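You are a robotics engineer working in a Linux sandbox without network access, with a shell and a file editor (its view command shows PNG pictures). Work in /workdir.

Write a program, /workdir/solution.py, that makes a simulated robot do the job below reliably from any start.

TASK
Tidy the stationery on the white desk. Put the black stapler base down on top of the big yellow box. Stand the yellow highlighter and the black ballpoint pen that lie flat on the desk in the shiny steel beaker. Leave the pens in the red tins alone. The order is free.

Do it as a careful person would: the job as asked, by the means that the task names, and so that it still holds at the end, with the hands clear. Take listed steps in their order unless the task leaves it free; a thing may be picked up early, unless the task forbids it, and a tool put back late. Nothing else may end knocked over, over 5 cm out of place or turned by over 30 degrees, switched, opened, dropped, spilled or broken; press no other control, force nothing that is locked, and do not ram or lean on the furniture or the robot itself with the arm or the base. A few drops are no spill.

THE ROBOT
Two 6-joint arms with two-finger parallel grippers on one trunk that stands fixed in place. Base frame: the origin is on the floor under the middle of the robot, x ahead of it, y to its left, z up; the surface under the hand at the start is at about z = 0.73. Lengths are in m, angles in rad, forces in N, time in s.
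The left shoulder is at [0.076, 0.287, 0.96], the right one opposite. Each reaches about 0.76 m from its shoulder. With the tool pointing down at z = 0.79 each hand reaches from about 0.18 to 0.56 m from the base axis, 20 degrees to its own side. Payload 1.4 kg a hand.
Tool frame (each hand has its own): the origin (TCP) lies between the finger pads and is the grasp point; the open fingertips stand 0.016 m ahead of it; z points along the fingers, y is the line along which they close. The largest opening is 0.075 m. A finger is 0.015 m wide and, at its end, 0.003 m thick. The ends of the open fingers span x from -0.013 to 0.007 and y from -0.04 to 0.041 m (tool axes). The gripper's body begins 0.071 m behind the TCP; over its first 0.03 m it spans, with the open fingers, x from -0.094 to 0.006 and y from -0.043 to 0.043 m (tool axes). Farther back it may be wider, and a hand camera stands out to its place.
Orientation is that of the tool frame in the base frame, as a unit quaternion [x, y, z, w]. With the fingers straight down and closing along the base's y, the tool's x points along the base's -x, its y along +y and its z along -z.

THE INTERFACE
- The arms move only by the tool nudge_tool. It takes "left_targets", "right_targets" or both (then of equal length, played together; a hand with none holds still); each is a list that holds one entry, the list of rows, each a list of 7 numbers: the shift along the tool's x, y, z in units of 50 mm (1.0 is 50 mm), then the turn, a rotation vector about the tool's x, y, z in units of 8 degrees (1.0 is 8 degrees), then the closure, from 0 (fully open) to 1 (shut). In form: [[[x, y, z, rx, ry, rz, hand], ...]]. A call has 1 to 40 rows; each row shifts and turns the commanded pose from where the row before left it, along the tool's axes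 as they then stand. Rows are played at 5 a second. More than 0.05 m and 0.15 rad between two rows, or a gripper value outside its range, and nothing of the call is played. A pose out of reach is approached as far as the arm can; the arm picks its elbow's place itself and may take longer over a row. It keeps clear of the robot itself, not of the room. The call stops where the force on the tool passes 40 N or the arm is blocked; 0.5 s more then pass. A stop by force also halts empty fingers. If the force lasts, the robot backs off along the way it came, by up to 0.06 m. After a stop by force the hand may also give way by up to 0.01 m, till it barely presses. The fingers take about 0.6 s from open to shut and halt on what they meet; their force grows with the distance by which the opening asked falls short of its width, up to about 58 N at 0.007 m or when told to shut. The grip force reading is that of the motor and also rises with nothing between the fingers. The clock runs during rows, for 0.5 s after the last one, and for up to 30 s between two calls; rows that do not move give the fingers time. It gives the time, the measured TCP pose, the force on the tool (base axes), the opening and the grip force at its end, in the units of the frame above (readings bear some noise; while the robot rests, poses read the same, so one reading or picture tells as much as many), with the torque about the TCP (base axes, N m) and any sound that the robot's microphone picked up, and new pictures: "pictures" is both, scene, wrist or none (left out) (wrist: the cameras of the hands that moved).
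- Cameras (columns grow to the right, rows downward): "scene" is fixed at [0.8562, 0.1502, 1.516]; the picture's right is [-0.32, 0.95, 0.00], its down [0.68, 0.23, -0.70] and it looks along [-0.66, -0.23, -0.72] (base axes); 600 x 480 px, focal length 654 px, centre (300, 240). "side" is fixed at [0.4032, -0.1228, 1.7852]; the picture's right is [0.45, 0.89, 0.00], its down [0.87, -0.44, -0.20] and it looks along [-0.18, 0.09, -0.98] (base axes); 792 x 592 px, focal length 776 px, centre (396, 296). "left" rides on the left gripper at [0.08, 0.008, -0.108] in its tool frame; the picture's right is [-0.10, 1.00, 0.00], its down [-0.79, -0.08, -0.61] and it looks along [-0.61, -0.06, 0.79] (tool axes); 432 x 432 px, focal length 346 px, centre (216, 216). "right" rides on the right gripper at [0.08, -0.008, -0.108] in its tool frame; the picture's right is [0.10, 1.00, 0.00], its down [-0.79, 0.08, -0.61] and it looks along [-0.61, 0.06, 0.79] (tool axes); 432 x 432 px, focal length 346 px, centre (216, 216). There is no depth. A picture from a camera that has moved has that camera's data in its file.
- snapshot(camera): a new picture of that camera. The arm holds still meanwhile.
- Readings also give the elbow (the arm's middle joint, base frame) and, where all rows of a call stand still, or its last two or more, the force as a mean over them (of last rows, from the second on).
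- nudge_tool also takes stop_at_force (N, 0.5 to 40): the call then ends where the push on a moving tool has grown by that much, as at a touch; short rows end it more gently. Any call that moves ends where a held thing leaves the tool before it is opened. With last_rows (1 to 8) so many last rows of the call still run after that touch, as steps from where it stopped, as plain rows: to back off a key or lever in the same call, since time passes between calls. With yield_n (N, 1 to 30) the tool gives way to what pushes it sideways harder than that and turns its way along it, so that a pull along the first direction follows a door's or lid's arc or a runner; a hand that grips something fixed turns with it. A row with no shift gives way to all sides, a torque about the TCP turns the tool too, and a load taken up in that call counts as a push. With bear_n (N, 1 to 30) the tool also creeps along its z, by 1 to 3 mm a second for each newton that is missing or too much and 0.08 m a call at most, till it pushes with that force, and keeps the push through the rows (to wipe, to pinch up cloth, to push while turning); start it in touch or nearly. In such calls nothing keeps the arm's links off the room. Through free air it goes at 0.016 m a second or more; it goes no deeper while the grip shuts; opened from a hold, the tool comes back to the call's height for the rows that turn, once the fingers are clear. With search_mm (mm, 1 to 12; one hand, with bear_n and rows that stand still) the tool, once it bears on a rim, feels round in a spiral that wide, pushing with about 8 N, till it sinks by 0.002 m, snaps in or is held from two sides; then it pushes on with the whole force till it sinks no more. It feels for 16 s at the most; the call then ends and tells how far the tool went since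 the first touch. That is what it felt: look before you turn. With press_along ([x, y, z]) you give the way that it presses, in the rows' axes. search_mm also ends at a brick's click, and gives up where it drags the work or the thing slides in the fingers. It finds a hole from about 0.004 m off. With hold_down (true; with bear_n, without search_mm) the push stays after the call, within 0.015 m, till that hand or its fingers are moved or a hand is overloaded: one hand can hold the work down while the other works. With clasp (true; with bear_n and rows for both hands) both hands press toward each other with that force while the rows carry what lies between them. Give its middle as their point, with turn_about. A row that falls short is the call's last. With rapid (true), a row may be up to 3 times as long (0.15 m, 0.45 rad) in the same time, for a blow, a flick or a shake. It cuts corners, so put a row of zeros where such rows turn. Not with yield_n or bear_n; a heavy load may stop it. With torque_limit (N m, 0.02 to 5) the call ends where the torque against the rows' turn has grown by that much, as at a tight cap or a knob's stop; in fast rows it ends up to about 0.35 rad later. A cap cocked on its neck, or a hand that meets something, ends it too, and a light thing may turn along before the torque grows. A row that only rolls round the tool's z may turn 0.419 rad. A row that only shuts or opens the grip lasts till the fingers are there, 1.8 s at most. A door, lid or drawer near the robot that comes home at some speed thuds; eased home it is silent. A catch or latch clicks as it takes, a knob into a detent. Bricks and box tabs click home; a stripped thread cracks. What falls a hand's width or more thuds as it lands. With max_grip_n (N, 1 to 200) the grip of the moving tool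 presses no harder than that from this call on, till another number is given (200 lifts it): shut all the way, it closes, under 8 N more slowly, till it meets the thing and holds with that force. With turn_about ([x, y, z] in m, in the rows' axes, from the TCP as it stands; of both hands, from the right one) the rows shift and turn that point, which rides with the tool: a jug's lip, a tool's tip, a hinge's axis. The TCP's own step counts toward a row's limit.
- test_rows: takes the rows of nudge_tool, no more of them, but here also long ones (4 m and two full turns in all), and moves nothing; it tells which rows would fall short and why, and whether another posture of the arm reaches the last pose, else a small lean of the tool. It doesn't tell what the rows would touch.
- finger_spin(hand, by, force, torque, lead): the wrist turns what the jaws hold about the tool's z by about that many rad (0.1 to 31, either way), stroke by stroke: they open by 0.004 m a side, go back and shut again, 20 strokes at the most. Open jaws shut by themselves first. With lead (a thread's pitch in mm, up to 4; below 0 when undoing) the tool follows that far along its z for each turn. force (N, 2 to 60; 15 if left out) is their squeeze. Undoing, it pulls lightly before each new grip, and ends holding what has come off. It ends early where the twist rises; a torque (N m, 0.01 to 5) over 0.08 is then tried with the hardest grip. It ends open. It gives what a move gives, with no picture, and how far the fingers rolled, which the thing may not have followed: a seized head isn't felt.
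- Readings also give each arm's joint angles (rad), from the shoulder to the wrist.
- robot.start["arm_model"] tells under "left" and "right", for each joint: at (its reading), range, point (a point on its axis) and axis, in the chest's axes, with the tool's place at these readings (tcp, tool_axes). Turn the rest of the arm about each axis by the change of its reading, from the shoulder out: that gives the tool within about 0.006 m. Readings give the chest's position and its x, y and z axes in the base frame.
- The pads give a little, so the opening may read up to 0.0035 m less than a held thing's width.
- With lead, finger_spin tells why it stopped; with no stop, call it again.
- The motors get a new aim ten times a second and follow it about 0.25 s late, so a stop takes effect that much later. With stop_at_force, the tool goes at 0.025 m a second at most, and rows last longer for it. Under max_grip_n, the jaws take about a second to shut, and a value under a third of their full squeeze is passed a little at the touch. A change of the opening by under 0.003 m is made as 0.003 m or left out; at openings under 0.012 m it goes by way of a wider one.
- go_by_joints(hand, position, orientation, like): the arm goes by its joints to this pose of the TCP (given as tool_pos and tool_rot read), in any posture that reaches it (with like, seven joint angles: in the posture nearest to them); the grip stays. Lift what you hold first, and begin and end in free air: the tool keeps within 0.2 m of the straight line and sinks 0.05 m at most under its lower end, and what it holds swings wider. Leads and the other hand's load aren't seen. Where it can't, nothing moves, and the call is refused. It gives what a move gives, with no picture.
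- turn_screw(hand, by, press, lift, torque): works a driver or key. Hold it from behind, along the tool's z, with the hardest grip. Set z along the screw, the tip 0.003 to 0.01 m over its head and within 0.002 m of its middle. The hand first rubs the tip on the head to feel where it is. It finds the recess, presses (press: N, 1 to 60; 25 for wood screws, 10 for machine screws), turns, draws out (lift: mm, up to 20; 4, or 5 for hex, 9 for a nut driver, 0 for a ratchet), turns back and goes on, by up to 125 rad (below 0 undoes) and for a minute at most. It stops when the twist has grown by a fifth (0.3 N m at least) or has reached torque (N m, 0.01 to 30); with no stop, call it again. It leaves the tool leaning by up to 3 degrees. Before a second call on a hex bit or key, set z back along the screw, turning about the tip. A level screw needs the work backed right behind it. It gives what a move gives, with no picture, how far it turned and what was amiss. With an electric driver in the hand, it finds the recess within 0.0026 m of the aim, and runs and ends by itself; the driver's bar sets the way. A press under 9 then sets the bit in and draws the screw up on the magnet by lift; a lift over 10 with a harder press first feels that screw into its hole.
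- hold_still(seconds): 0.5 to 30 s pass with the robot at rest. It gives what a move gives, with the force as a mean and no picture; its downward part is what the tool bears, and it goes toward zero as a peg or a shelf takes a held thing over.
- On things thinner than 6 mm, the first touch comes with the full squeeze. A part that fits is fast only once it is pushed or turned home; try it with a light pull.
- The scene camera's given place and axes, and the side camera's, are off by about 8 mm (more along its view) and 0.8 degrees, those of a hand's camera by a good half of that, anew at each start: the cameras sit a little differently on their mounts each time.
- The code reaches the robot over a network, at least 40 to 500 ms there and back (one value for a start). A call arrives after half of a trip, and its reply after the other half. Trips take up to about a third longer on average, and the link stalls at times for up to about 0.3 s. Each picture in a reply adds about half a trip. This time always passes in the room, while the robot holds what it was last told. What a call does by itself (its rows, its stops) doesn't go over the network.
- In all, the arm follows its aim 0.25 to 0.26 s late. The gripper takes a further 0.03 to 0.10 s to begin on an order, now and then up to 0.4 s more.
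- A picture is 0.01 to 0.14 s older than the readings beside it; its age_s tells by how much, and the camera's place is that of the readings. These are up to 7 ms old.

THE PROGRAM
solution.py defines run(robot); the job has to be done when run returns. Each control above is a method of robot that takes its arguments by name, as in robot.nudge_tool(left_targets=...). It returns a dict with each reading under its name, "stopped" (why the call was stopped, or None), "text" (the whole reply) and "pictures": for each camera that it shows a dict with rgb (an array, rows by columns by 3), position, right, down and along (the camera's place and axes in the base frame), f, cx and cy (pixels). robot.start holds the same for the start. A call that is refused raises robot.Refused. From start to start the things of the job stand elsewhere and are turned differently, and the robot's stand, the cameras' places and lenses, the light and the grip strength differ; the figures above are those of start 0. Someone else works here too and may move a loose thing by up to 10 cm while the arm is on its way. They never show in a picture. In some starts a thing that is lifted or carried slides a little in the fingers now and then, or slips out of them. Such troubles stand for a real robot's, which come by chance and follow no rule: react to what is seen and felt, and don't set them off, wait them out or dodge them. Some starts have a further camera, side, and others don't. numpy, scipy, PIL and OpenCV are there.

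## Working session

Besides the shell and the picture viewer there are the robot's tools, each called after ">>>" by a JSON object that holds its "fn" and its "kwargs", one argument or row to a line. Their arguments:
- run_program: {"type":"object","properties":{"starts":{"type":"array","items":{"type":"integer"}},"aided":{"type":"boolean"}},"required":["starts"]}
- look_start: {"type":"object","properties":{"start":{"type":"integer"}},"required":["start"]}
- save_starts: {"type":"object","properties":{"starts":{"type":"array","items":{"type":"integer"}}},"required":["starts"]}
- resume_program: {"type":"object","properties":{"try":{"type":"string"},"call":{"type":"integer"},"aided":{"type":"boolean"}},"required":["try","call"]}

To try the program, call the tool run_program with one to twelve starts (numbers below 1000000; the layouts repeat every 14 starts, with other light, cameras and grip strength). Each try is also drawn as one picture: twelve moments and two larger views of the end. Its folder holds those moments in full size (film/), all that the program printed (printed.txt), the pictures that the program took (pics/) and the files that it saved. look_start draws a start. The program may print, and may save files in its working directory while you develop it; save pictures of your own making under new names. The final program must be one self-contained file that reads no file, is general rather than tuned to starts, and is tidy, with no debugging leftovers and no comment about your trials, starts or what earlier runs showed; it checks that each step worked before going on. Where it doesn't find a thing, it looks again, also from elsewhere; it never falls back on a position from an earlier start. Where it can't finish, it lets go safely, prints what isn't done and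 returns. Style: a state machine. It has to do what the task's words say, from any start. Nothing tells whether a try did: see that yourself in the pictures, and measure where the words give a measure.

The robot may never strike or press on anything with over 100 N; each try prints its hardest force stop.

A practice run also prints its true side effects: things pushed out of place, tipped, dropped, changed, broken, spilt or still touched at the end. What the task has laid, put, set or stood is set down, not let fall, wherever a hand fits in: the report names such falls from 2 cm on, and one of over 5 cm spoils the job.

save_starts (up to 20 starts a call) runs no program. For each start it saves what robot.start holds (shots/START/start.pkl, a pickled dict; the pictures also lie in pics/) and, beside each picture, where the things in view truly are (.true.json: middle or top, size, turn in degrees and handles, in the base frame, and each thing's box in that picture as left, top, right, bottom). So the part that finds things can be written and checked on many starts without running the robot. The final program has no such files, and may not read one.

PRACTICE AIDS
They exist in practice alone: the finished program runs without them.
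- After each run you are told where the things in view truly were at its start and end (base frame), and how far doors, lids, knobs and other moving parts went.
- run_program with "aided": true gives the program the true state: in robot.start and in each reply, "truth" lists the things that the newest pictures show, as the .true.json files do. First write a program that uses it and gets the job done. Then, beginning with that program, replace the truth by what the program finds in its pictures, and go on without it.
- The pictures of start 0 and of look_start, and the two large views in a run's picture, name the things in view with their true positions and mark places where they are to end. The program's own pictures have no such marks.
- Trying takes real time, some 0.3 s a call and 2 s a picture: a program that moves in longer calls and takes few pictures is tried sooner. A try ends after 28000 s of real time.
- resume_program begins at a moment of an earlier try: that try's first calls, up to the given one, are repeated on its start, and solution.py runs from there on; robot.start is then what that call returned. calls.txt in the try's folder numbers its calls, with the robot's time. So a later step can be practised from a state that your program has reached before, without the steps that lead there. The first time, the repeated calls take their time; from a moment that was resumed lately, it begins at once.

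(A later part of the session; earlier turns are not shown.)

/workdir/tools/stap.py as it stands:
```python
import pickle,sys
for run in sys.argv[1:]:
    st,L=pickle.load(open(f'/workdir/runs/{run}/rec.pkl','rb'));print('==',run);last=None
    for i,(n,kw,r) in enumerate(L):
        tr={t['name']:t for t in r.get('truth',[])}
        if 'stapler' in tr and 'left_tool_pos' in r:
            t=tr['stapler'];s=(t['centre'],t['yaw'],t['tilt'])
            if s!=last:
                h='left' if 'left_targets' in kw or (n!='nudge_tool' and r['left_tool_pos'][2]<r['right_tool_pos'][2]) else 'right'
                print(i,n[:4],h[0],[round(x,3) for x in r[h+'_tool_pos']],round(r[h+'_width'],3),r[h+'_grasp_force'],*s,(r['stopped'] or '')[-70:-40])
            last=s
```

>>> {"fn": "run_program", "kwargs": {
  "starts": [0,4,5,7,8,1],
  "aided": true
}}

```text
start 0: the program ran to its end; ended at 220 s after 151 calls; force stops 0; side effects: desk stapler tipped; desk stapler was dropped, not set down; stapler was let fall 5 cm into its place; picture: runs/012_start0/film.png
truly, at the start (base frame, m): stapler middle [0.267, 0.055, 0.746], turned 68.0 degrees; photo paper box middle [0.361, 0.226, 0.755], turned -1.0 degrees; highlighter middle [0.36, -0.322, 0.739], turned -72.0 degrees; steel beaker middle [0.433, -0.055, 0.785], turned -66.0 degrees; ballpoint pen middle [0.434, 0.087, 0.735], turned 71.0 degrees; stapler arm middle [0.268, 0.056, 0.771], turned to -0.0 degrees (shut 0.0, open 9.0); keyboard ctrl key middle [0.534, 0.128, 0.743], slid to -0.0 (shut 0.0, open 0.003); keyboard fn key middle [0.535, 0.099, 0.743], slid to -0.0 (shut 0.0, open 0.003); keyboard alt key middle [0.536, 0.07, 0.743], slid to -0.0 (shut 0.0, open 0.003); keyboard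 right key middle [0.542, -0.126, 0.743], slid to -0.0 (shut 0.0, open 0.003); keyboard left key middle [0.541, -0.088, 0.743], slid to -0.0 (shut 0.0, open 0.003); keyboard shift key middle [0.555, 0.119, 0.743], slid to -0.0 (shut 0.0, open 0.003); keyboard y key middle [0.556, 0.085, 0.743], slid to -0.0 (shut 0.0, open 0.003); keyboard space key middle [0.538, -0.006, 0.743], slid to -0.0 (shut 0.0, open 0.003); keyboard x key middle [0.557, 0.066, 0.743], slid to -0.0 (shut 0.0, open 0.003); keyboard down key middle [0.563, -0.126, 0.743], slid to -0.0 (shut 0.0, open 0.003)
truly, at the end (base frame, m): stapler middle [0.306, 0.117, 0.749], turned 157.0 degrees; photo paper box middle [0.361, 0.226, 0.755], turned -1.0 degrees; highlighter middle [0.36, -0.322, 0.739], turned -72.0 degrees; steel beaker middle [0.433, -0.055, 0.785], turned -66.0 degrees; ballpoint pen middle [0.434, 0.087, 0.735], turned 71.0 degrees; document folder middle [0.4, -0.548, 0.747], turned -88.0 degrees; document folder middle [0.4, -0.548, 0.74], turned -90.0 degrees; document folder middle [0.4, -0.548, 0.733], turned -91.0 degrees; sticky note pad middle [0.5, -0.55, 0.755], turned -65.0 degrees
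truly, parts that move: stapler arm turns from 0 (shut) to 9 (open) degrees: -0 at the start, -0 to -0 on the way, -0 at the end; keyboard ctrl key slides from 0 (shut) to 3 (open) mm: -0 at the start, -0 to -0 on the way, -0 at the end; keyboard fn key slides from 0 (shut) to 3 (open) mm: -0 at the start, -0 to -0 on the way, -0 at the end; keyboard alt key slides from 0 (shut) to 3 (open) mm: -0 at the start, -0 to -0 on the way, -0 at the end; keyboard right key slides from 0 (shut) to 3 (open) mm: -0 at the start, -0 to -0 on the way, -0 at the end; keyboard left key slides from 0 (shut) to 3 (open) mm: -0 at the start, -0 to -0 on the way, -0 at the end; keyboard shift key slides from 0 (shut) to 3 (open) mm: -0 at the start, -0 to -0 on the way, -0 at the end; keyboard y key slides from 0 (shut) to 3 (open) mm: -0 at the start, -0 to -0 on the way, -0 at the end

start 4: the program ran to its end; ended at 248 s after 135 calls; force stops 0; side effects: none; picture: runs/012_start4/film.png
truly, at the start (base frame, m): stapler middle [0.321, 0.123, 0.746], turned 141.0 degrees; photo paper box middle [0.303, 0.31, 0.755], turned 107.0 degrees; highlighter middle [0.298, -0.256, 0.739], turned 166.0 degrees; steel beaker middle [0.414, -0.131, 0.785], turned -177.0 degrees; ballpoint pen middle [0.558, 0.281, 0.735], turned -19.0 degrees; computer mouse middle [0.54, -0.24, 0.749], turned -10.0 degrees; document folder middle [0.4, -0.498, 0.747], turned -88.0 degrees; document folder middle [0.4, -0.498, 0.74], turned -89.0 degrees; document folder middle [0.4, -0.498, 0.733], turned -91.0 degrees; sticky note pad middle [0.5, -0.5, 0.755], turned -65.0 degrees; stapler arm middle [0.32, 0.124, 0.771], turned to -0.0 degrees (shut 0.0, open 9.0); lid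 middle [0.68, -0.335, 0.833], turned -90.0 degrees; keyboard right key middle [0.542, -0.076, 0.743], slid to -0.0 (shut 0.0, open 0.003); glue bottle middle [0.68, -0.335, 0.784], turned -90.0 degrees; keyboard down key middle [0.563, -0.075, 0.743], slid to -0.0 (shut 0.0, open 0.003); pencil middle [0.699, -0.378, 0.819], turned 94.0 degrees
truly, at the end (base frame, m): stapler middle [0.311, 0.314, 0.796], turned 107.0 degrees; photo paper box middle [0.303, 0.312, 0.755], turned 106.0 degrees; highlighter middle [0.298, -0.256, 0.739], turned 166.0 degrees; steel beaker middle [0.414, -0.131, 0.785], turned -177.0 degrees; ballpoint pen middle [0.558, 0.281, 0.735], turned -19.0 degrees; stapler arm middle [0.311, 0.316, 0.821], turned to -0.0 degrees (shut 0.0, open 9.0); document folder middle [0.4, -0.498, 0.747], turned -88.0 degrees; document folder middle [0.4, -0.498, 0.74], turned -89.0 degrees; document folder middle [0.4, -0.498, 0.733], turned -91.0 degrees; sticky note pad middle [0.5, -0.5, 0.755], turned -65.0 degrees; thick envelope middle [0.35, 0.815, 0.744], turned -93.0 degrees
truly, parts that move: stapler arm turns from 0 (shut) to 9 (open) degrees: -0 at the start, -0 to -0 on the way, -0 at the end; keyboard right key slides from 0 (shut) to 3 (open) mm: -0 at the start, -0 to -0 on the way, -0 at the end; keyboard down key slides from 0 (shut) to 3 (open) mm: -0 at the start, -0 to -0 on the way, -0 at the end; keyboard left key slides from 0 (shut) to 3 (open) mm: -0 at the start, -0 to -0 on the way, -0 at the end; keyboard ctrl key slides from 0 (shut) to 3 (open) mm: -0 at the start, -0 to -0 on the way, -0 at the end; keyboard shift key slides from 0 (shut) to 3 (open) mm: -0 at the start, -0 to -0 on the way, -0 at the end; keyboard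 fn key slides from 0 (shut) to 3 (open) mm: -0 at the start, -0 to -0 on the way, -0 at the end; keyboard caps key slides from 0 (shut) to 3 (open) mm: -0 at the start, -0 to -0 on the way, -0 at the end

start 5: the program ran to its end; ended at 100 s after 76 calls; force stops 0; side effects: desk stapler was dropped, not set down; stapler was let fall 6 cm into its place; picture: runs/012_start5/film.png
truly, at the start (base frame, m): stapler middle [0.313, 0.046, 0.746], turned 34.0 degrees; photo paper box middle [0.311, 0.275, 0.755], turned 173.0 degrees; highlighter middle [0.408, -0.151, 0.739], turned 60.0 degrees; steel beaker middle [0.452, -0.035, 0.785], turned 108.0 degrees; ballpoint pen middle [0.475, 0.228, 0.735], turned -107.0 degrees; computer mouse middle [0.54, -0.24, 0.749], turned -10.0 degrees; document folder middle [0.4, -0.498, 0.747], turned -88.0 degrees; document folder middle [0.4, -0.498, 0.74], turned -89.0 degrees; document folder middle [0.4, -0.498, 0.733], turned -91.0 degrees; sticky note pad middle [0.5, -0.5, 0.755], turned -65.0 degrees; lid middle [0.68, -0.335, 0.833], turned -90.0 degrees; stapler arm middle [0.314, 0.047, 0.771], turned to -0.0 degrees (shut 0.0, open 9.0); keyboard right key middle [0.542, -0.076, 0.743], slid to -0.0 (shut 0.0, open 0.003); glue bottle middle [0.68, -0.335, 0.784], turned -90.0 degrees; keyboard down key middle [0.563, -0.075, 0.743], slid to -0.0 (shut 0.0, open 0.003); pencil middle [0.699, -0.378, 0.819], turned 94.0 degrees
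truly, at the end (base frame, m): stapler middle [0.33, 0.204, 0.746], turned -4.0 degrees; photo paper box middle [0.31, 0.277, 0.755], turned 174.0 degrees; highlighter middle [0.408, -0.151, 0.739], turned 60.0 degrees; steel beaker middle [0.452, -0.035, 0.785], turned 108.0 degrees; ballpoint pen middle [0.475, 0.228, 0.735], turned -107.0 degrees; document folder middle [0.4, -0.498, 0.747], turned -88.0 degrees; document folder middle [0.4, -0.498, 0.74], turned -89.0 degrees; document folder middle [0.4, -0.498, 0.733], turned -91.0 degrees; sticky note pad middle [0.5, -0.5, 0.755], turned -65.0 degrees; stapler arm middle [0.331, 0.204, 0.771], turned to -0.0 degrees (shut 0.0, open 9.0); thick envelope middle [0.35, 0.815, 0.744], turned -93.0 degrees
truly, parts that move: stapler arm turns from 0 (shut) to 9 (open) degrees: -0 at the start, -0 to -0 on the way, -0 at the end; keyboard right key slides from 0 (shut) to 3 (open) mm: -0 at the start, -0 to -0 on the way, -0 at the end; keyboard down key slides from 0 (shut) to 3 (open) mm: -0 at the start, -0 to -0 on the way, -0 at the end; keyboard left key slides from 0 (shut) to 3 (open) mm: -0 at the start, -0 to -0 on the way, -0 at the end; keyboard ctrl key slides from 0 (shut) to 3 (open) mm: -0 at the start, -0 to -0 on the way, -0 at the end; keyboard shift key slides from 0 (shut) to 3 (open) mm: -0 at the start, -0 to -0 on the way, -0 at the end; keyboard fn key slides from 0 (shut) to 3 (open) mm: -0 at the start, -0 to -0 on the way, -0 at the end; keyboard caps key slides from 0 (shut) to 3 (open) mm: -0 at the start, -0 to -0 on the way, -0 at the end

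start 7: the program ran to its end; ended at 301 s after 178 calls; force stops 0; side effects: desk stapler tipped; desk stapler was dropped, not set down; stapler was let fall 7 cm into its place; picture: runs/012_start7/film.png
truly, at the start (base frame, m): stapler middle [0.308, -0.041, 0.746], turned -180.0 degrees; photo paper box middle [0.309, 0.314, 0.755], turned 12.0 degrees; highlighter middle [0.42, -0.24, 0.739], turned -150.0 degrees; steel beaker middle [0.444, -0.04, 0.785], turned -11.0 degrees; ballpoint pen middle [0.457, 0.241, 0.735], turned -75.0 degrees; computer mouse middle [0.54, -0.24, 0.749], turned -10.0 degrees; document folder middle [0.4, -0.498, 0.747], turned -88.0 degrees; document folder middle [0.4, -0.498, 0.74], turned -89.0 degrees; document folder middle [0.4, -0.498, 0.733], turned -91.0 degrees; sticky note pad middle [0.5, -0.5, 0.755], turned -65.0 degrees; lid middle [0.68, -0.335, 0.833], turned -90.0 degrees; stapler arm middle [0.307, -0.041, 0.771], turned to -0.0 degrees (shut 0.0, open 9.0); keyboard right key middle [0.542, -0.076, 0.743], slid to -0.0 (shut 0.0, open 0.003); glue bottle middle [0.68, -0.335, 0.784], turned -90.0 degrees; keyboard down key middle [0.563, -0.075, 0.743], slid to -0.0 (shut 0.0, open 0.003); pencil middle [0.699, -0.378, 0.819], turned 94.0 degrees
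truly, at the end (base frame, m): stapler middle [0.339, 0.227, 0.749], turned -171.0 degrees; photo paper box middle [0.309, 0.314, 0.755], turned 12.0 degrees; highlighter middle [0.42, -0.24, 0.739], turned -150.0 degrees; steel beaker middle [0.444, -0.04, 0.785], turned -11.0 degrees; ballpoint pen middle [0.457, 0.241, 0.735], turned -75.0 degrees; document folder middle [0.4, -0.498, 0.747], turned -88.0 degrees; document folder middle [0.4, -0.498, 0.74], turned -89.0 degrees; document folder middle [0.4, -0.498, 0.733], turned -91.0 degrees; sticky note pad middle [0.5, -0.5, 0.755], turned -65.0 degrees; stapler arm middle [0.342, 0.202, 0.748], turned to -0.0 degrees (shut 0.0, open 9.0); thick envelope middle [0.35, 0.815, 0.744], turned -93.0 degrees; notebook middle [0.34, 0.838, 0.736], turned -90.0 degrees
truly, parts that move: stapler arm turns from 0 (shut) to 9 (open) degrees: -0 at the start, -0 to -0 on the way, -0 at the end; keyboard right key slides from 0 (shut) to 3 (open) mm: -0 at the start, -0 to -0 on the way, -0 at the end; keyboard down key slides from 0 (shut) to 3 (open) mm: -0 at the start, -0 to -0 on the way, -0 at the end; keyboard ctrl key slides from 0 (shut) to 3 (open) mm: -0 at the start, -0 to -0 on the way, -0 at the end; keyboard shift key slides from 0 (shut) to 3 (open) mm: -0 at the start, -0 to -0 on the way, -0 at the end; keyboard fn key slides from 0 (shut) to 3 (open) mm: -0 at the start, -0 to -0 on the way, -0 at the end; keyboard caps key slides from 0 (shut) to 3 (open) mm: -0 at the start, -0 to -0 on the way, -0 at the end; keyboard y key slides from 0 (shut) to 3 (open) mm: -0 at the start, -0 to -0 on the way, -0 at the end

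start 8: the program ran to its end; ended at 337 s after 190 calls; force stops 0; side effects: desk stapler tipped; desk stapler was dropped, not set down; stapler was let fall 13 cm into its place; picture: runs/012_start8/film.png
truly, at the start (base frame, m): stapler middle [0.305, 0.027, 0.746], turned -85.0 degrees; photo paper box middle [0.392, 0.31, 0.755], turned -104.0 degrees; highlighter middle [0.393, -0.232, 0.739], turned 171.0 degrees; steel beaker middle [0.486, 0.002, 0.785], turned -6.0 degrees; ballpoint pen middle [0.571, 0.345, 0.735], turned -74.0 degrees; computer mouse middle [0.59, -0.24, 0.749], turned -10.0 degrees; document folder middle [0.45, -0.498, 0.747], turned -88.0 degrees; document folder middle [0.45, -0.498, 0.74], turned -89.0 degrees; document folder middle [0.45, -0.498, 0.733], turned -91.0 degrees; sticky note pad middle [0.55, -0.5, 0.755], turned -65.0 degrees; keyboard right key middle [0.592, -0.076, 0.743], slid to -0.0 (shut 0.0, open 0.003); lid middle [0.73, -0.335, 0.833], turned -90.0 degrees; keyboard down key middle [0.613, -0.075, 0.743], slid to -0.0 (shut 0.0, open 0.003); stapler arm middle [0.305, 0.026, 0.771], turned to -0.0 degrees (shut 0.0, open 9.0); glue bottle middle [0.73, -0.335, 0.784], turned -90.0 degrees; keyboard left key middle [0.591, -0.038, 0.743], slid to -0.0 (shut 0.0, open 0.003)
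truly, at the end (base frame, m): stapler middle [0.568, 0.164, 0.762], turned -139.0 degrees; photo paper box middle [0.392, 0.31, 0.755], turned -104.0 degrees; highlighter middle [0.393, -0.232, 0.739], turned 171.0 degrees; steel beaker middle [0.486, 0.002, 0.785], turned -6.0 degrees; ballpoint pen middle [0.571, 0.345, 0.735], turned -74.0 degrees; document folder middle [0.45, -0.498, 0.747], turned -88.0 degrees; document folder middle [0.45, -0.498, 0.74], turned -89.0 degrees; document folder middle [0.45, -0.498, 0.733], turned -91.0 degrees; sticky note pad middle [0.55, -0.5, 0.755], turned -65.0 degrees
truly, parts that move: keyboard right key slides from 0 (shut) to 3 (open) mm: -0 at the start, -0 to -0 on the way, -0 at the end; keyboard down key slides from 0 (shut) to 3 (open) mm: -0 at the start, -0 to -0 on the way, -0 at the end; stapler arm turns from 0 (shut) to 9 (open) degrees: -0 at the start, -0 to -0 on the way, -0 at the end; keyboard left key slides from 0 (shut) to 3 (open) mm: -0 at the start, -0 to -0 on the way, -0 at the end; keyboard ctrl key slides from 0 (shut) to 3 (open) mm: -0 at the start, -0 to -0 on the way, -0 at the end; keyboard fn key slides from 0 (shut) to 3 (open) mm: -0 at the start, -0 to -0 on the way, -0 at the end; keyboard shift key slides from 0 (shut) to 3 (open) mm: -0 at the start, -0 to -0 on the way, -0 at the end; keyboard caps key slides from 0 (shut) to 3 (open) mm: -0 at the start, -0 to -0 on the way, -0 at the end

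start 1: the program ran to its end; ended at 141 s after 109 calls; force stops 0; side effects: none; picture: runs/012_start1/film.png
truly, at the start (base frame, m): stapler middle [0.329, 0.046, 0.746], turned -53.0 degrees; photo paper box middle [0.378, 0.226, 0.755], turned -121.0 degrees; highlighter middle [0.396, -0.266, 0.739], turned -36.0 degrees; steel beaker middle [0.488, -0.092, 0.785], turned -35.0 degrees; ballpoint pen middle [0.575, 0.305, 0.735], turned 3.0 degrees; stapler arm middle [0.33, 0.045, 0.771], turned to -0.0 degrees (shut 0.0, open 9.0); keyboard ctrl key middle [0.583, 0.128, 0.743], slid to -0.0 (shut 0.0, open 0.003); keyboard fn key middle [0.584, 0.099, 0.743], slid to -0.0 (shut 0.0, open 0.003); keyboard alt key middle [0.586, 0.07, 0.743], slid to -0.0 (shut 0.0, open 0.003); keyboard shift key middle [0.605, 0.119, 0.743], slid to -0.0 (shut 0.0, open 0.003); keyboard y key middle [0.606, 0.086, 0.743], slid to -0.0 (shut 0.0, open 0.003); keyboard x key middle [0.607, 0.066, 0.743], slid to -0.0 (shut 0.0, open 0.003); keyboard c key middle [0.607, 0.047, 0.743], slid to -0.0 (shut 0.0, open 0.003); keyboard space key middle [0.588, -0.006, 0.743], slid to -0.0 (shut 0.0, open 0.003); keyboard caps key middle [0.626, 0.125, 0.743], slid to -0.0 (shut 0.0, open 0.003); keyboard v key middle [0.608, 0.028, 0.743], slid to -0.0 (shut 0.0, open 0.003)
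truly, at the end (base frame, m): stapler middle [0.38, 0.229, 0.796], turned 60.0 degrees; photo paper box middle [0.379, 0.229, 0.755], turned -120.0 degrees; highlighter middle [0.396, -0.266, 0.739], turned -36.0 degrees; steel beaker middle [0.488, -0.092, 0.785], turned -35.0 degrees; ballpoint pen middle [0.575, 0.305, 0.735], turned 3.0 degrees; document folder middle [0.45, -0.548, 0.747], turned -88.0 degrees; stapler arm middle [0.381, 0.231, 0.821], turned to -0.0 degrees (shut 0.0, open 9.0); document folder middle [0.45, -0.548, 0.74], turned -89.0 degrees; document folder middle [0.45, -0.548, 0.733], turned -91.0 degrees; thick envelope middle [0.4, 0.765, 0.744], turned -93.0 degrees; sticky note pad middle [0.55, -0.55, 0.755], turned -65.0 degrees; notebook middle [0.39, 0.788, 0.736], turned -90.0 degrees
truly, parts that move: stapler arm turns from 0 (shut) to 9 (open) degrees: -0 at the start, -0 to -0 on the way, -0 at the end; keyboard ctrl key slides from 0 (shut) to 3 (open) mm: -0 at the start, -0 to -0 on the way, -0 at the end; keyboard fn key slides from 0 (shut) to 3 (open) mm: -0 at the start, -0 to -0 on the way, -0 at the end; keyboard alt key slides from 0 (shut) to 3 (open) mm: -0 at the start, -0 to -0 on the way, -0 at the end; keyboard shift key slides from 0 (shut) to 3 (open) mm: -0 at the start, -0 to -0 on the way, -0 at the end; keyboard y key slides from 0 (shut) to 3 (open) mm: -0 at the start, -0 to -0 on the way, -0 at the end; keyboard x key slides from 0 (shut) to 3 (open) mm: -0 at the start, -0 to -0 on the way, -0 at the end; keyboard c key slides from 0 (shut) to 3 (open) mm: -0 at the start, -0 to -0 on the way, -0 at the end
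```

```bash
cd /workdir && for s in 0 7; do echo "=== $s"; grep -v "locate \(box\|photo\|high\|ball\|beaker\|steel\)" runs/012_start$s/dev.txt | cut -c1-140; python tools/stap.py 012_start$s; done
```

```text
=== 0
survey 0
inspect 34
  locate yellow box [0.364 0.23  0.755] up 1.00 1.90 0.97
  locate stapler [0.267 0.059 0.758] up 1.00 2.00 0.87
choose 36
  plan_grasp stapler left 0.2 open 0.075 None
approach 36
descend 37
  locate stapler [0.269 0.056 0.758] up 1.00 1.74 0.79
  sink [-1.  1. -1.] -1
  locate stapler [0.295 0.007 0.766] up 0.99 1.69 0.76
aim_anew 45
  locate stapler [0.294 0.004 0.762] up 1.00 2.00 0.88
  plan_grasp stapler left 0.2 open 0.075 None
approach 48
descend 49
  locate stapler [0.293 0.002 0.762] up 1.00 1.72 0.84
  sink [ 2. -3.  3.] 3
  locate stapler [0.294 0.003 0.762] up 1.00 1.57 0.83
  sink [-1. -2. -1.] -1
  sink [-1. -0.  1.] 1
  locate stapler [0.294 0.001 0.758] up 1.00 1.43 0.74
take 61
carry 64
Trouble: accident.
recover 68
inspect 73
  locate yellow box [0.364 0.23  0.755] up 1.00 1.90 0.97
  locate stapler [0.302 0.11  0.749] up 0.00 2.00 0.80
choose 76
  plan_grasp stapler None
  plan_grasp stapler right 14.6 open 0.075 [0.42 0.23 0.81]
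  plan_grasp stapler left 0.1 open 0.075 None
  plan_grasp stapler right 21.9 open 0.075 [0.42 0.24 0.81]
  plan_grasp stapler right 8.0 open 0.075 [0.42 0.22 0.81]
  plan_grasp stapler left 0.1 open 0.075 None
  plan_grasp stapler right 16.5 open 0.075 [0.42 0.22 0.81]
  plan_grasp stapler right 16.5 open 0.075 [0.42 0.23 0.81]
  plan_grasp stapler right 6.7 open 0.075 [0.42 0.21 0.81]
  plan_grasp stapler left 0.1 open 0.075 None
  plan_grasp stapler right 20.1 open 0.075 [0.42 0.24 0.81]
  plan_grasp stapler None
  plan_grasp stapler right 10.5 open 0.075 [0.42 0.23 0.81]
  plan_grasp stapler None
  plan_grasp stapler None
  plan_grasp stapler None
  plan_grasp stapler None
  plan_grasp stapler None
  plan_grasp stapler None
  plan_grasp stapler None
  plan_grasp stapler None
  plan_grasp stapler None
  plan_grasp stapler None
  plan_grasp stapler None
  plan_grasp stapler None
  plan_grasp stapler None
  plan_grasp stapler None
  plan_grasp stapler None
  plan_grasp stapler None
  plan_grasp stapler None
  plan_grasp stapler None
  plan_grasp stapler None
  plan_grasp stapler None
  plan_grasp stapler None
  plan_grasp stapler None
  plan_grasp stapler None
  plan_grasp stapler None
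  plan_grasp stapler None
  plan_grasp stapler None
  plan_grasp stapler right 25.0 open 0.075 [0.4  0.2  0.81]
approach 76
descend 77
  locate stapler [0.302 0.11  0.749] up 0.00 1.83 0.83
  sink [2. 5. 3.] 3
  locate stapler [0.302 0.111 0.749] up 0.00 1.75 0.78
Trouble: the right hand was stopped: out of reach.
recover 85
inspect 88
  locate yellow box [0.364 0.23  0.755] up 1.00 1.90 0.97
  locate stapler [0.302 0.11  0.749] up 0.00 2.00 0.81
choose 91
  plan_grasp stapler None
  plan_grasp stapler right 14.6 open 0.075 [0.42 0.23 0.81]
  plan_grasp stapler left 0.1 open 0.075 None
  plan_grasp stapler right 21.9 open 0.075 [0.42 0.24 0.81]
  plan_grasp stapler right 8.0 open 0.075 [0.42 0.22 0.81]
  plan_grasp stapler left 0.1 open 0.075 None
  plan_grasp stapler right 16.4 open 0.075 [0.42 0.22 0.81]
  plan_grasp stapler right 16.3 open 0.075 [0.42 0.23 0.81]
  plan_grasp stapler right 6.6 open 0.075 [0.42 0.21 0.81]
  plan_grasp stapler left 0.1 open 0.075 None
  plan_grasp stapler right 20.1 open 0.075 [0.42 0.24 0.81]
  plan_grasp stapler None
  plan_grasp stapler right 10.4 open 0.075 [0.42 0.23 0.81]
  plan_grasp stapler None
  plan_grasp stapler None
  plan_grasp stapler None
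  plan_grasp stapler None
  plan_grasp stapler None
  plan_grasp stapler None
  plan_grasp stapler None
  plan_grasp stapler None
  plan_grasp stapler None
  plan_grasp stapler None
  plan_grasp stapler None
  plan_grasp stapler None
  plan_grasp stapler None
  plan_grasp stapler None
  plan_grasp stapler None
  plan_grasp stapler None
  plan_grasp stapler None
  plan_grasp stapler None
  plan_grasp stapler None
  plan_grasp stapler None
  plan_grasp stapler None
  plan_grasp stapler None
  plan_grasp stapler None
  plan_grasp stapler None
  plan_grasp stapler None
  plan_grasp stapler None
  plan_grasp stapler right 24.9 open 0.075 [0.4  0.2  0.81]
approach 91
descend 92
  locate stapler [0.301 0.11  0.749] up 0.00 1.83 0.79
  sink [2. 3. 3.] 1
  locate stapler [0.301 0.11  0.749] up 0.00 1.78 0.80
Trouble: the right hand was stopped: out of reach.
recover 100
inspect 103
  locate yellow box [0.364 0.23  0.755] up 1.00 1.90 0.97
  locate stapler [0.302 0.11  0.749] up 0.00 2.00 0.80
choose 106
  plan_grasp stapler None
  plan_grasp stapler right 14.6 open 0.075 [0.42 0.23 0.81]
  plan_grasp stapler left 0.1 open 0.075 None
  plan_grasp stapler right 21.8 open 0.075 [0.42 0.24 0.81]
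  plan_grasp stapler right 8.0 open 0.075 [0.42 0.22 0.81]
  plan_grasp stapler left 0.1 open 0.075 None
  plan_grasp stapler right 16.6 open 0.075 [0.42 0.22 0.81]
  plan_grasp stapler right 16.5 open 0.075 [0.42 0.23 0.81]
  plan_grasp stapler right 6.6 open 0.075 [0.42 0.21 0.81]
  plan_grasp stapler left 0.1 open 0.075 None
  plan_grasp stapler right 20.1 open 0.075 [0.42 0.24 0.81]
  plan_grasp stapler None
  plan_grasp stapler right 10.4 open 0.075 [0.42 0.23 0.81]
  plan_grasp stapler None
  plan_grasp stapler None
  plan_grasp stapler None
  plan_grasp stapler None
  plan_grasp stapler None
  plan_grasp stapler None
  plan_grasp stapler None
  plan_grasp stapler None
  plan_grasp stapler None
  plan_grasp stapler None
  plan_grasp stapler None
  plan_grasp stapler None
  plan_grasp stapler None
  plan_grasp stapler None
  plan_grasp stapler None
  plan_grasp stapler None
  plan_grasp stapler None
  plan_grasp stapler None
  plan_grasp stapler None
  plan_grasp stapler None
  plan_grasp stapler None
  plan_grasp stapler None
  plan_grasp stapler None
  plan_grasp stapler None
  plan_grasp stapler None
  plan_grasp stapler None
  plan_grasp stapler right 24.9 open 0.075 [0.4  0.2  0.81]
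approach 106
descend 107
  locate stapler [0.301 0.11  0.749] up 0.00 1.79 0.78
  sink [-2.  2.  3.] -4
  locate stapler [0.301 0.111 0.749] up 0.00 1.78 0.81
Trouble: the right hand was stopped: out of reach.
recover 115
inspect 118
  locate yellow box [0.364 0.23  0.755] up 1.00 1.90 0.97
  locate stapler [0.302 0.11  0.749] up 0.00 2.00 0.80
choose 121
  plan_grasp stapler None
  plan_grasp stapler right 14.6 open 0.075 [0.42 0.23 0.81]
  plan_grasp stapler left 0.1 open 0.075 None
  plan_grasp stapler right 21.9 open 0.075 [0.42 0.24 0.81]
  plan_grasp stapler right 8.0 open 0.075 [0.42 0.22 0.81]
  plan_grasp stapler left 0.1 open 0.075 None
  plan_grasp stapler right 16.4 open 0.075 [0.42 0.22 0.81]
  plan_grasp stapler right 16.4 open 0.075 [0.42 0.23 0.81]
  plan_grasp stapler right 6.7 open 0.075 [0.42 0.21 0.81]
  plan_grasp stapler left 0.1 open 0.075 None
  plan_grasp stapler right 20.1 open 0.075 [0.42 0.24 0.81]
  plan_grasp stapler None
  plan_grasp stapler right 10.5 open 0.075 [0.42 0.23 0.81]
  plan_grasp stapler None
  plan_grasp stapler None
  plan_grasp stapler None
  plan_grasp stapler None
  plan_grasp stapler None
  plan_grasp stapler None
  plan_grasp stapler None
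  plan_grasp stapler None
  plan_grasp stapler None
  plan_grasp stapler None
  plan_grasp stapler None
  plan_grasp stapler None
  plan_grasp stapler None
  plan_grasp stapler None
  plan_grasp stapler None
  plan_grasp stapler None
  plan_grasp stapler None
  plan_grasp stapler None
  plan_grasp stapler None
  plan_grasp stapler None
  plan_grasp stapler None
  plan_grasp stapler None
  plan_grasp stapler None
  plan_grasp stapler None
  plan_grasp stapler None
  plan_grasp stapler None
  plan_grasp stapler right 25.0 open 0.075 [0.4  0.2  0.81]
approach 121
descend 122
  locate stapler [0.301 0.11  0.749] up 0.00 1.82 0.79
  sink [3. 4. 3.] 1
  locate stapler [0.302 0.11  0.749] up 0.00 1.79 0.75
Trouble: the right hand was stopped: out of reach.
recover 130
inspect 133
  locate yellow box [0.364 0.23  0.755] up 1.00 1.90 0.97
  locate stapler [0.302 0.11  0.749] up 0.00 2.00 0.81
choose 136
  plan_grasp stapler None
  plan_grasp stapler right 14.6 open 0.075 [0.42 0.23 0.81]
  plan_grasp stapler left 0.1 open 0.075 None
  plan_grasp stapler right 21.9 open 0.075 [0.42 0.24 0.81]
  plan_grasp stapler right 8.0 open 0.075 [0.42 0.22 0.81]
  plan_grasp stapler left 0.1 open 0.075 None
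  plan_grasp stapler right 16.5 open 0.075 [0.42 0.22 0.81]
  plan_grasp stapler right 16.5 open 0.075 [0.42 0.23 0.81]
  plan_grasp stapler right 6.7 open 0.075 [0.42 0.21 0.81]
  plan_grasp stapler left 0.1 open 0.075 None
  plan_grasp stapler right 20.1 open 0.075 [0.42 0.24 0.81]
  plan_grasp stapler None
  plan_grasp stapler right 10.5 open 0.075 [0.42 0.23 0.81]
  plan_grasp stapler None
  plan_grasp stapler None
  plan_grasp stapler None
  plan_grasp stapler None
  plan_grasp stapler None
  plan_grasp stapler None
  plan_grasp stapler None
  plan_grasp stapler None
  plan_grasp stapler None
  plan_grasp stapler None
  plan_grasp stapler None
  plan_grasp stapler None
  plan_grasp stapler None
  plan_grasp stapler None
  plan_grasp stapler None
  plan_grasp stapler None
  plan_grasp stapler None
  plan_grasp stapler None
  plan_grasp stapler None
  plan_grasp stapler None
  plan_grasp stapler None
  plan_grasp stapler None
  plan_grasp stapler None
  plan_grasp stapler None
  plan_grasp stapler None
  plan_grasp stapler None
  plan_grasp stapler right 24.9 open 0.075 [0.4  0.2  0.81]
approach 136
descend 137
  locate stapler [0.301 0.11  0.749] up 0.00 1.82 0.78
  sink [-0.  2.  1.] -3
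  locate stapler [0.301 0.11  0.749] up 0.00 1.75 0.79
Trouble: the right hand was stopped: out of reach.
recover 145
inspect 148
  locate yellow box [0.364 0.23  0.755] up 1.00 1.90 0.97
  locate stapler [0.302 0.11  0.749] up 0.00 2.00 0.81
choose 151
finish 151
Not done: the stapler is not seen on the yellow box.
== 012_start0
0 nudg l [0.205, 0.489, 0.988] 0.075 0.0 [0.267, 0.055, 0.746] 68.0 0 
40 nudg l [0.27, 0.063, 0.816] 0.075 0.1 [0.291, -0.001, 0.746] 61.0 0 
61 nudg l [0.295, 0.009, 0.77] 0.034 58.3 [0.29, 0.0, 0.747] 61.0 2 
63 nudg l [0.289, 0.017, 0.794] 0.034 57.5 [0.284, 0.009, 0.769] 61.0 1 
64 nudg l [0.346, 0.176, 0.842] 0.034 58.4 [0.349, 0.171, 0.819] 147.0 1 
65 nudg l [0.347, 0.176, 0.845] 0.074 0.0 [0.309, 0.123, 0.751] 159.0 80 
66 hold l [0.347, 0.176, 0.845] 0.074 0.1 [0.306, 0.117, 0.749] 157.0 91 
=== 7
survey 0
inspect 34
  locate yellow box [0.307 0.316 0.755] up 1.00 2.00 0.98
  locate stapler [ 0.305 -0.039  0.758] up 1.00 1.83 0.94
choose 36
  plan_grasp stapler left 1.7 open 0.075 None
approach 36
descend 37
  locate stapler [ 0.306 -0.041  0.758] up 1.00 1.07 0.87
  sink [ 4. -3.  5.] 5
  locate stapler [ 0.306 -0.041  0.758] up 1.00 0.83 0.88
  sink [ 1. -2. -0.] -0
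  sink [-1. -0. -1.] -1
  locate stapler [ 0.299 -0.041  0.758] up 1.00 0.65 0.83
take 49
carry 52
Trouble: accident.
recover 56
inspect 61
  locate yellow box [0.307 0.316 0.755] up 1.00 2.00 0.84
  locate stapler [0.325 0.24  0.772] up 0.88 2.00 0.45
choose 64
search 64
inspect 100
  locate yellow box [0.307 0.316 0.755] up 1.00 5.88 0.76
  locate stapler [0.33  0.231 0.769] up 0.50 6.49 0.29
choose 102
search 102
inspect 138
  locate yellow box [0.307 0.316 0.755] up 1.00 6.86 0.67
  locate stapler [0.343 0.18  0.771] up 0.80 9.92 0.29
choose 140
search 140
inspect 176
  locate yellow box [0.307 0.316 0.755] up 1.00 5.10 0.71
  locate stapler [0.338 0.218 0.761] up 0.81 7.21 0.36
choose 178
finish 178
Not done: the stapler is not seen on the yellow box.
== 012_start7
0 nudg l [0.206, 0.486, 0.991] 0.075 0.0 [0.308, -0.041, 0.746] -180.0 0 
49 nudg l [0.321, -0.031, 0.76] 0.034 58.8 [0.308, -0.041, 0.746] -179.0 0 
51 nudg l [0.315, -0.024, 0.781] 0.034 58.8 [0.301, -0.032, 0.767] -179.0 2 
52 nudg l [0.35, 0.263, 0.837] 0.034 58.9 [0.34, 0.261, 0.824] -171.0 2 
53 nudg l [0.35, 0.261, 0.84] 0.075 0.0 [0.339, 0.227, 0.749] -171.0 91 
```

```bash
cd /workdir && python - <<'E'
import pickle
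st,L=pickle.load(open('runs/012_start0/rec.pkl','rb'))
for i in range(82,88):
    n,kw,r=L[i]
    print(i,n,{k:(len(v[0]) if 'targets' in k else v) for k,v in kw.items()})
    if n=='nudge_tool': print(r['text'][:900].replace('\n',' | '))
E
for s in 8 5 4; do echo "=== $s"; grep -v "plan_grasp stapler None\|locate yellow" runs/012_start$s/dev.txt | cut -c1-140 | awk '!(/plan_grasp/ && prev ~ /plan_grasp/){print} {prev=$0}'; python tools/stap.py 012_start$s; done
```

```text
82 snapshot {'camera': 'scene'}
83 snapshot {'camera': 'side'}
84 nudge_tool {'right_targets': 6}
time_s: 116.4 | left_tool_pos: [0.2078, 0.4795, 0.9939] | left_tool_rot: [-0.308, 0.951, 0.01, 0.024] | left_ft_force: [1.9, 1.4, 1.0] | left_moment: [0.03, 0.01, 0.03] | left_width: 0.0749 | left_grasp_force: 0.1 | left_joint angles: [-0.846, -0.033, 0.0, 1.796, 1.328, 1.564, -0.218] | left_elbow: [0.0669, 0.308, 1.224] | right_tool_pos: [0.2554, 0.1454, 0.805] | right_tool_rot: [0.98, -0.176, -0.083, -0.046] | right_ft_force: [2.3, 3.7, 1.4] | right_moment: [-0.08, 0.01, 0.02] | right_width: 0.0749 | right_grasp_force: 0.1 | right_joint angles: [1.185, 0.915, 0.0, 1.183, 0.988, 1.389, -1.595] | right_elbow: [0.146, -0.088, 1.121] | right hand out of reach, approached as far as the arm can: row 2 (row 2: the arm would meet the robot's body; short by 0.005 m and 0.0 rad) | right joints allow a turn about the tool's z of: [3.665, -0.349] | chest position: [0.0002, -0.0001, 0.96] | chest axes: [[1.0, 0.0, 0.0], [0.0, 1.0, 0.0], 
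85 nudge_tool {'right_targets': 2}
time_s: 117.4 | left_tool_pos: [0.2078, 0.4795, 0.9939] | left_tool_rot: [-0.308, 0.951, 0.01, 0.024] | left_ft_force: [2.1, 1.6, 1.0] | left_mean force: [1.73, 1.58, 0.73] | left_moment: [0.05, 0.05, 0.01] | left_width: 0.0749 | left_grasp_force: 0.1 | left_joint angles: [-0.846, -0.033, 0.0, 1.796, 1.328, 1.564, -0.218] | left_elbow: [0.0669, 0.308, 1.224] | right_tool_pos: [0.2553, 0.1451, 0.8045] | right_tool_rot: [0.98, -0.176, -0.083, -0.046] | right_ft_force: [0.1, -0.1, 1.9] | right_mean force: [0.26, 0.13, 1.34] | right_moment: [-0.05, -0.04, -0.03] | right_width: 0.0749 | right_grasp_force: 0.1 | right_joint angles: [1.183, 0.915, 0.0, 1.183, 0.988, 1.389, -1.595] | right_elbow: [0.146, -0.088, 1.121] | right joints allow a turn about the tool's z of: [3.665, -0.349] | chest position: [0.0002, -0.0001, 0.96] | chest axes: [[1.0, 0.0, 0.0], [0.0, 1.0, 0.0], [0.0, 0.0, 1.0]]
86 hold_still {'seconds': 0.6}
87 nudge_tool {'right_targets': 4}
time_s: 120.0 | left_tool_pos: [0.2076, 0.4796, 0.9939] | left_tool_rot: [-0.308, 0.951, 0.01, 0.024] | left_ft_force: [2.0, 0.7, -0.1] | left_moment: [0.05, 0.04, 0.04] | left_width: 0.0749 | left_grasp_force: 0.0 | left_joint angles: [-0.846, -0.035, 0.0, 1.796, 1.328, 1.564, -0.22] | left_elbow: [0.0669, 0.308, 1.224] | right_tool_pos: [0.2527, 0.1401, 0.8238] | right_tool_rot: [0.98, -0.178, -0.087, -0.027] | right_ft_force: [0.7, 1.6, -2.5] | right_moment: [0.01, 0.01, 0.04] | right_width: 0.0749 | right_grasp_force: 0.1 | right_joint angles: [1.185, 0.909, 0.0, 1.112, 1.101, 1.389, -1.593] | right_elbow: [0.146, -0.0881, 1.1221] | right joints allow a turn about the tool's z of: [3.665, -0.349] | chest position: [0.0002, -0.0001, 0.96] | chest axes: [[1.0, 0.0, 0.0], [0.0, 1.0, 0.0], [0.0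, 0.0, 1.0]]
=== 8
survey 0
inspect 34
  locate stapler [0.304 0.031 0.758] up 1.00 2.00 0.96
  locate beaker [0.486 0.006 0.785] up 1.00 2.00 0.91
  locate highlighter [ 0.394 -0.228  0.738] up 1.00 2.00 0.98
  locate ballpoint pen [0.57  0.351 0.735] up 1.00 2.00 0.98
choose 36
  plan_grasp stapler left 0.2 open 0.075 None
approach 36
descend 37
  locate stapler [0.306 0.028 0.758] up 1.00 1.53 0.91
  sink [ 3. -2.  3.] 3
  locate stapler [ 0.361 -0.046  0.758] up 1.00 1.69 0.74
aim_anew 45
  locate stapler [ 0.364 -0.046  0.758] up 1.00 1.81 0.91
  plan_grasp stapler left 0.3 open 0.075 None
approach 48
descend 49
  locate stapler [ 0.365 -0.048  0.758] up 1.00 1.50 0.89
  sink [-2. -1.  1.] 1
  locate stapler [ 0.366 -0.048  0.758] up 1.00 1.46 0.83
  sink [ 2. -0. -1.] -1
  sink [1. 1. 2.] 2
  locate stapler [ 0.364 -0.049  0.758] up 1.00 1.24 0.85
take 61
carry 64
Trouble: accident.
recover 68
inspect 73
  locate stapler [0.555 0.18  0.774] up 0.90 2.00 0.67
  locate beaker [0.486 0.006 0.785] up 1.00 2.00 0.91
  locate highlighter [ 0.394 -0.228  0.738] up 1.00 2.00 0.98
  locate ballpoint pen [0.57  0.351 0.735] up 1.00 2.00 0.98
choose 76
search 76
inspect 112
  locate stapler [0.559 0.18  0.756] up 0.75 8.42 0.42
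  locate beaker [0.485 0.006 0.785] up 1.00 5.43 0.76
  locate highlighter [ 0.393 -0.228  0.738] up 1.00 7.81 0.93
  locate ballpoint pen [0.569 0.351 0.735] up 1.00 9.10 0.82
choose 114
search 114
inspect 150
  locate stapler [ 0.575 -0.037  0.763] up 0.86 7.72 0.44
  locate beaker [0.487 0.006 0.785] up 1.00 9.11 0.75
  locate highlighter [ 0.394 -0.229  0.738] up 1.00 10.74 0.85
  locate ballpoint pen [0.569 0.35  0.735] up 1.00 5.22 0.74
choose 152
search 152
inspect 188
  locate stapler [0.554 0.18  0.762] up 0.89 8.11 0.43
  locate beaker [0.486 0.006 0.785] up 1.00 10.46 0.81
  locate highlighter [ 0.394 -0.228  0.738] up 1.00 8.88 0.90
  locate ballpoint pen [0.569 0.351 0.735] up 1.00 5.92 0.76
choose 190
finish 190
Not done: the stapler is not seen on the yellow box.
== 012_start8
0 nudg l [0.207, 0.487, 0.988] 0.075 0.2 [0.305, 0.027, 0.746] -85.0 0 
40 nudg l [0.307, 0.018, 0.815] 0.075 0.0 [0.34, -0.019, 0.746] -80.0 0 
44 nudg l [0.304, 0.021, 0.831] 0.075 0.0 [0.363, -0.049, 0.746] -76.0 0 
61 nudg l [0.364, -0.056, 0.764] 0.034 54.1 [0.364, -0.049, 0.746] -75.0 0 
63 nudg l [0.359, -0.049, 0.781] 0.034 53.4 [0.359, -0.043, 0.762] -75.0 2 
64 nudg l [0.429, 0.205, 0.914] 0.034 53.5 [0.429, 0.21, 0.897] -95.0 2 
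65 nudg l [0.429, 0.204, 0.912] 0.075 0.1 [0.568, 0.164, 0.762] -139.0 103 
=== 5
survey 0
inspect 34
  locate stapler [0.31  0.047 0.758] up 1.00 2.00 0.96
  locate beaker [ 0.448 -0.034  0.785] up 1.00 2.00 0.81
  locate highlighter [ 0.405 -0.15   0.738] up 1.00 2.00 0.97
  locate ballpoint pen [0.473 0.229 0.735] up 1.00 2.00 0.98
choose 36
  plan_grasp stapler left 0.2 open 0.075 None
approach 36
descend 37
  locate stapler [0.311 0.047 0.758] up 1.00 1.82 0.97
  sink [ 1. -3.  4.] 4
  locate stapler [0.345 0.091 0.758] up 1.00 1.33 0.90
aim_anew 45
  locate stapler [0.346 0.091 0.758] up 1.00 1.57 0.94
  plan_grasp stapler left 0.2 open 0.075 None
approach 48
descend 49
  locate stapler [0.347 0.093 0.758] up 1.00 1.86 0.97
  sink [ 4. -2.  8.] 3
  locate stapler [0.347 0.093 0.758] up 1.00 1.83 0.97
  sink [-1.  0.  1.] 1
  sink [-1. -1.  1.] 1
  locate stapler [0.347 0.092 0.758] up 1.00 1.40 0.98
take 61
carry 64
Trouble: accident.
recover 68
inspect 73
  locate stapler [0.327 0.205 0.758] up 1.00 1.21 0.91
  locate beaker [ 0.448 -0.034  0.785] up 1.00 2.00 0.82
  locate highlighter [ 0.405 -0.15   0.738] up 1.00 2.00 0.98
  locate ballpoint pen [0.473 0.229 0.735] up 1.00 2.00 0.98
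choose 76
finish 76
Not done: the stapler is not seen on the yellow box.
== 012_start5
0 nudg l [0.207, 0.486, 0.992] 0.075 0.0 [0.313, 0.046, 0.746] 34.0 0 
40 nudg l [0.313, 0.041, 0.82] 0.075 0.0 [0.349, 0.091, 0.746] 37.0 0 
63 nudg l [0.342, 0.095, 0.793] 0.034 58.2 [0.34, 0.097, 0.772] 37.0 2 
64 nudg l [0.328, 0.2, 0.837] 0.034 58.1 [0.326, 0.202, 0.818] 11.0 2 
65 nudg l [0.328, 0.2, 0.839] 0.075 0.0 [0.33, 0.204, 0.746] -4.0 0 
=== 4
survey 0
inspect 34
  locate stapler [0.322 0.127 0.758] up 1.00 2.00 0.97
  locate beaker [ 0.415 -0.129  0.785] up 1.00 1.85 0.85
  locate highlighter [ 0.299 -0.255  0.738] up 1.00 1.76 0.97
  locate ballpoint pen [0.56  0.286 0.735] up 1.00 2.00 0.98
choose 36
  plan_grasp stapler left 0.2 open 0.075 None
approach 36
descend 37
  locate stapler [0.323 0.126 0.758] up 1.00 1.76 0.96
  sink [ 4. -2.  4.] 4
  locate stapler [0.323 0.127 0.758] up 1.00 1.58 0.97
  sink [-1.  0.  1.] 1
  sink [ 1. -1. -0.] -0
  locate stapler [0.322 0.126 0.758] up 1.00 1.21 0.93
take 49
carry 52
Trouble: accident.
recover 56
inspect 61
  locate stapler [0.308 0.213 0.774] up 0.86 2.00 0.64
  locate beaker [ 0.415 -0.129  0.785] up 1.00 1.83 0.84
  locate highlighter [ 0.299 -0.255  0.738] up 1.00 1.76 0.97
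  locate ballpoint pen [0.56  0.286 0.735] up 1.00 2.00 0.98
choose 64
search 64
inspect 100
  locate stapler [0.318 0.204 0.793] up 0.82 6.25 0.72
  locate beaker [ 0.415 -0.13   0.785] up 1.00 6.42 0.79
  locate highlighter [ 0.299 -0.255  0.738] up 1.00 5.38 0.96
  locate ballpoint pen [0.559 0.286 0.735] up 1.00 8.58 0.94
choose 102
  plan_grasp stapler left 0.9 open 0.075 None
approach 102
descend 103
  locate stapler [0.318 0.204 0.793] up 0.82 1.82 0.82
  sink [ 0. -0. -0.] -0
  locate stapler [0.319 0.204 0.793] up 0.82 1.72 0.74
  sink [ 1. -1.  1.] 1
  sink [-0.  1. -0.] -0
  locate stapler [0.318 0.204 0.793] up 0.82 1.61 0.71
take 115
carry 118
  fit_held [0.001 0.    0.004] -> [0.001 0.    0.004] turn 0.00
lower 122
  sink [ 1. -0.  2.] -1
  sink [ 2. -1.  5.] 4
release 127
inspect 133
  locate stapler [0.312 0.318 0.808] up 1.00 3.00 0.77
  locate beaker [ 0.415 -0.129  0.785] up 1.00 2.86 0.66
  locate highlighter [ 0.299 -0.255  0.738] up 1.00 2.54 0.96
  locate ballpoint pen [0.56  0.286 0.735] up 1.00 2.36 0.96
choose 135
finish 135
== 012_start4
0 nudg l [0.208, 0.486, 0.99] 0.075 0.1 [0.321, 0.123, 0.746] 141.0 0 
49 nudg l [0.322, 0.132, 0.762] 0.033 58.1 [0.322, 0.124, 0.746] 141.0 0 
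51 nudg l [0.318, 0.135, 0.79] 0.033 58.4 [0.318, 0.126, 0.774] 141.0 1 
52 nudg l [0.323, 0.228, 0.836] 0.033 59.1 [0.322, 0.22, 0.82] 125.0 1 
53 nudg l [0.323, 0.228, 0.837] 0.074 0.2 [0.316, 0.209, 0.784] 130.0 35 
54 hold l [0.322, 0.228, 0.837] 0.074 0.1 [0.316, 0.208, 0.784] 130.0 35 
55 nudg l [0.321, 0.229, 0.885] 0.074 0.0 [0.315, 0.207, 0.783] 131.0 34 
115 nudg l [0.318, 0.204, 0.796] 0.035 59.5 [0.317, 0.208, 0.784] 132.0 34 
116 hold l [0.318, 0.204, 0.796] 0.035 58.7 [0.317, 0.207, 0.784] 132.0 34 
117 nudg l [0.313, 0.207, 0.827] 0.035 58.3 [0.31, 0.21, 0.814] 131.0 35 
118 nudg l [0.3, 0.309, 0.836] 0.035 59.3 [0.306, 0.314, 0.824] 108.0 9 
122 nudg l [0.302, 0.309, 0.827] 0.035 58.8 [0.307, 0.313, 0.814] 107.0 10 
123 nudg l [0.303, 0.308, 0.81] 0.035 59.2 [0.308, 0.313, 0.799] 107.0 10 
127 nudg l [0.304, 0.308, 0.808] 0.075 0.0 [0.311, 0.314, 0.796] 107.0 0 
```

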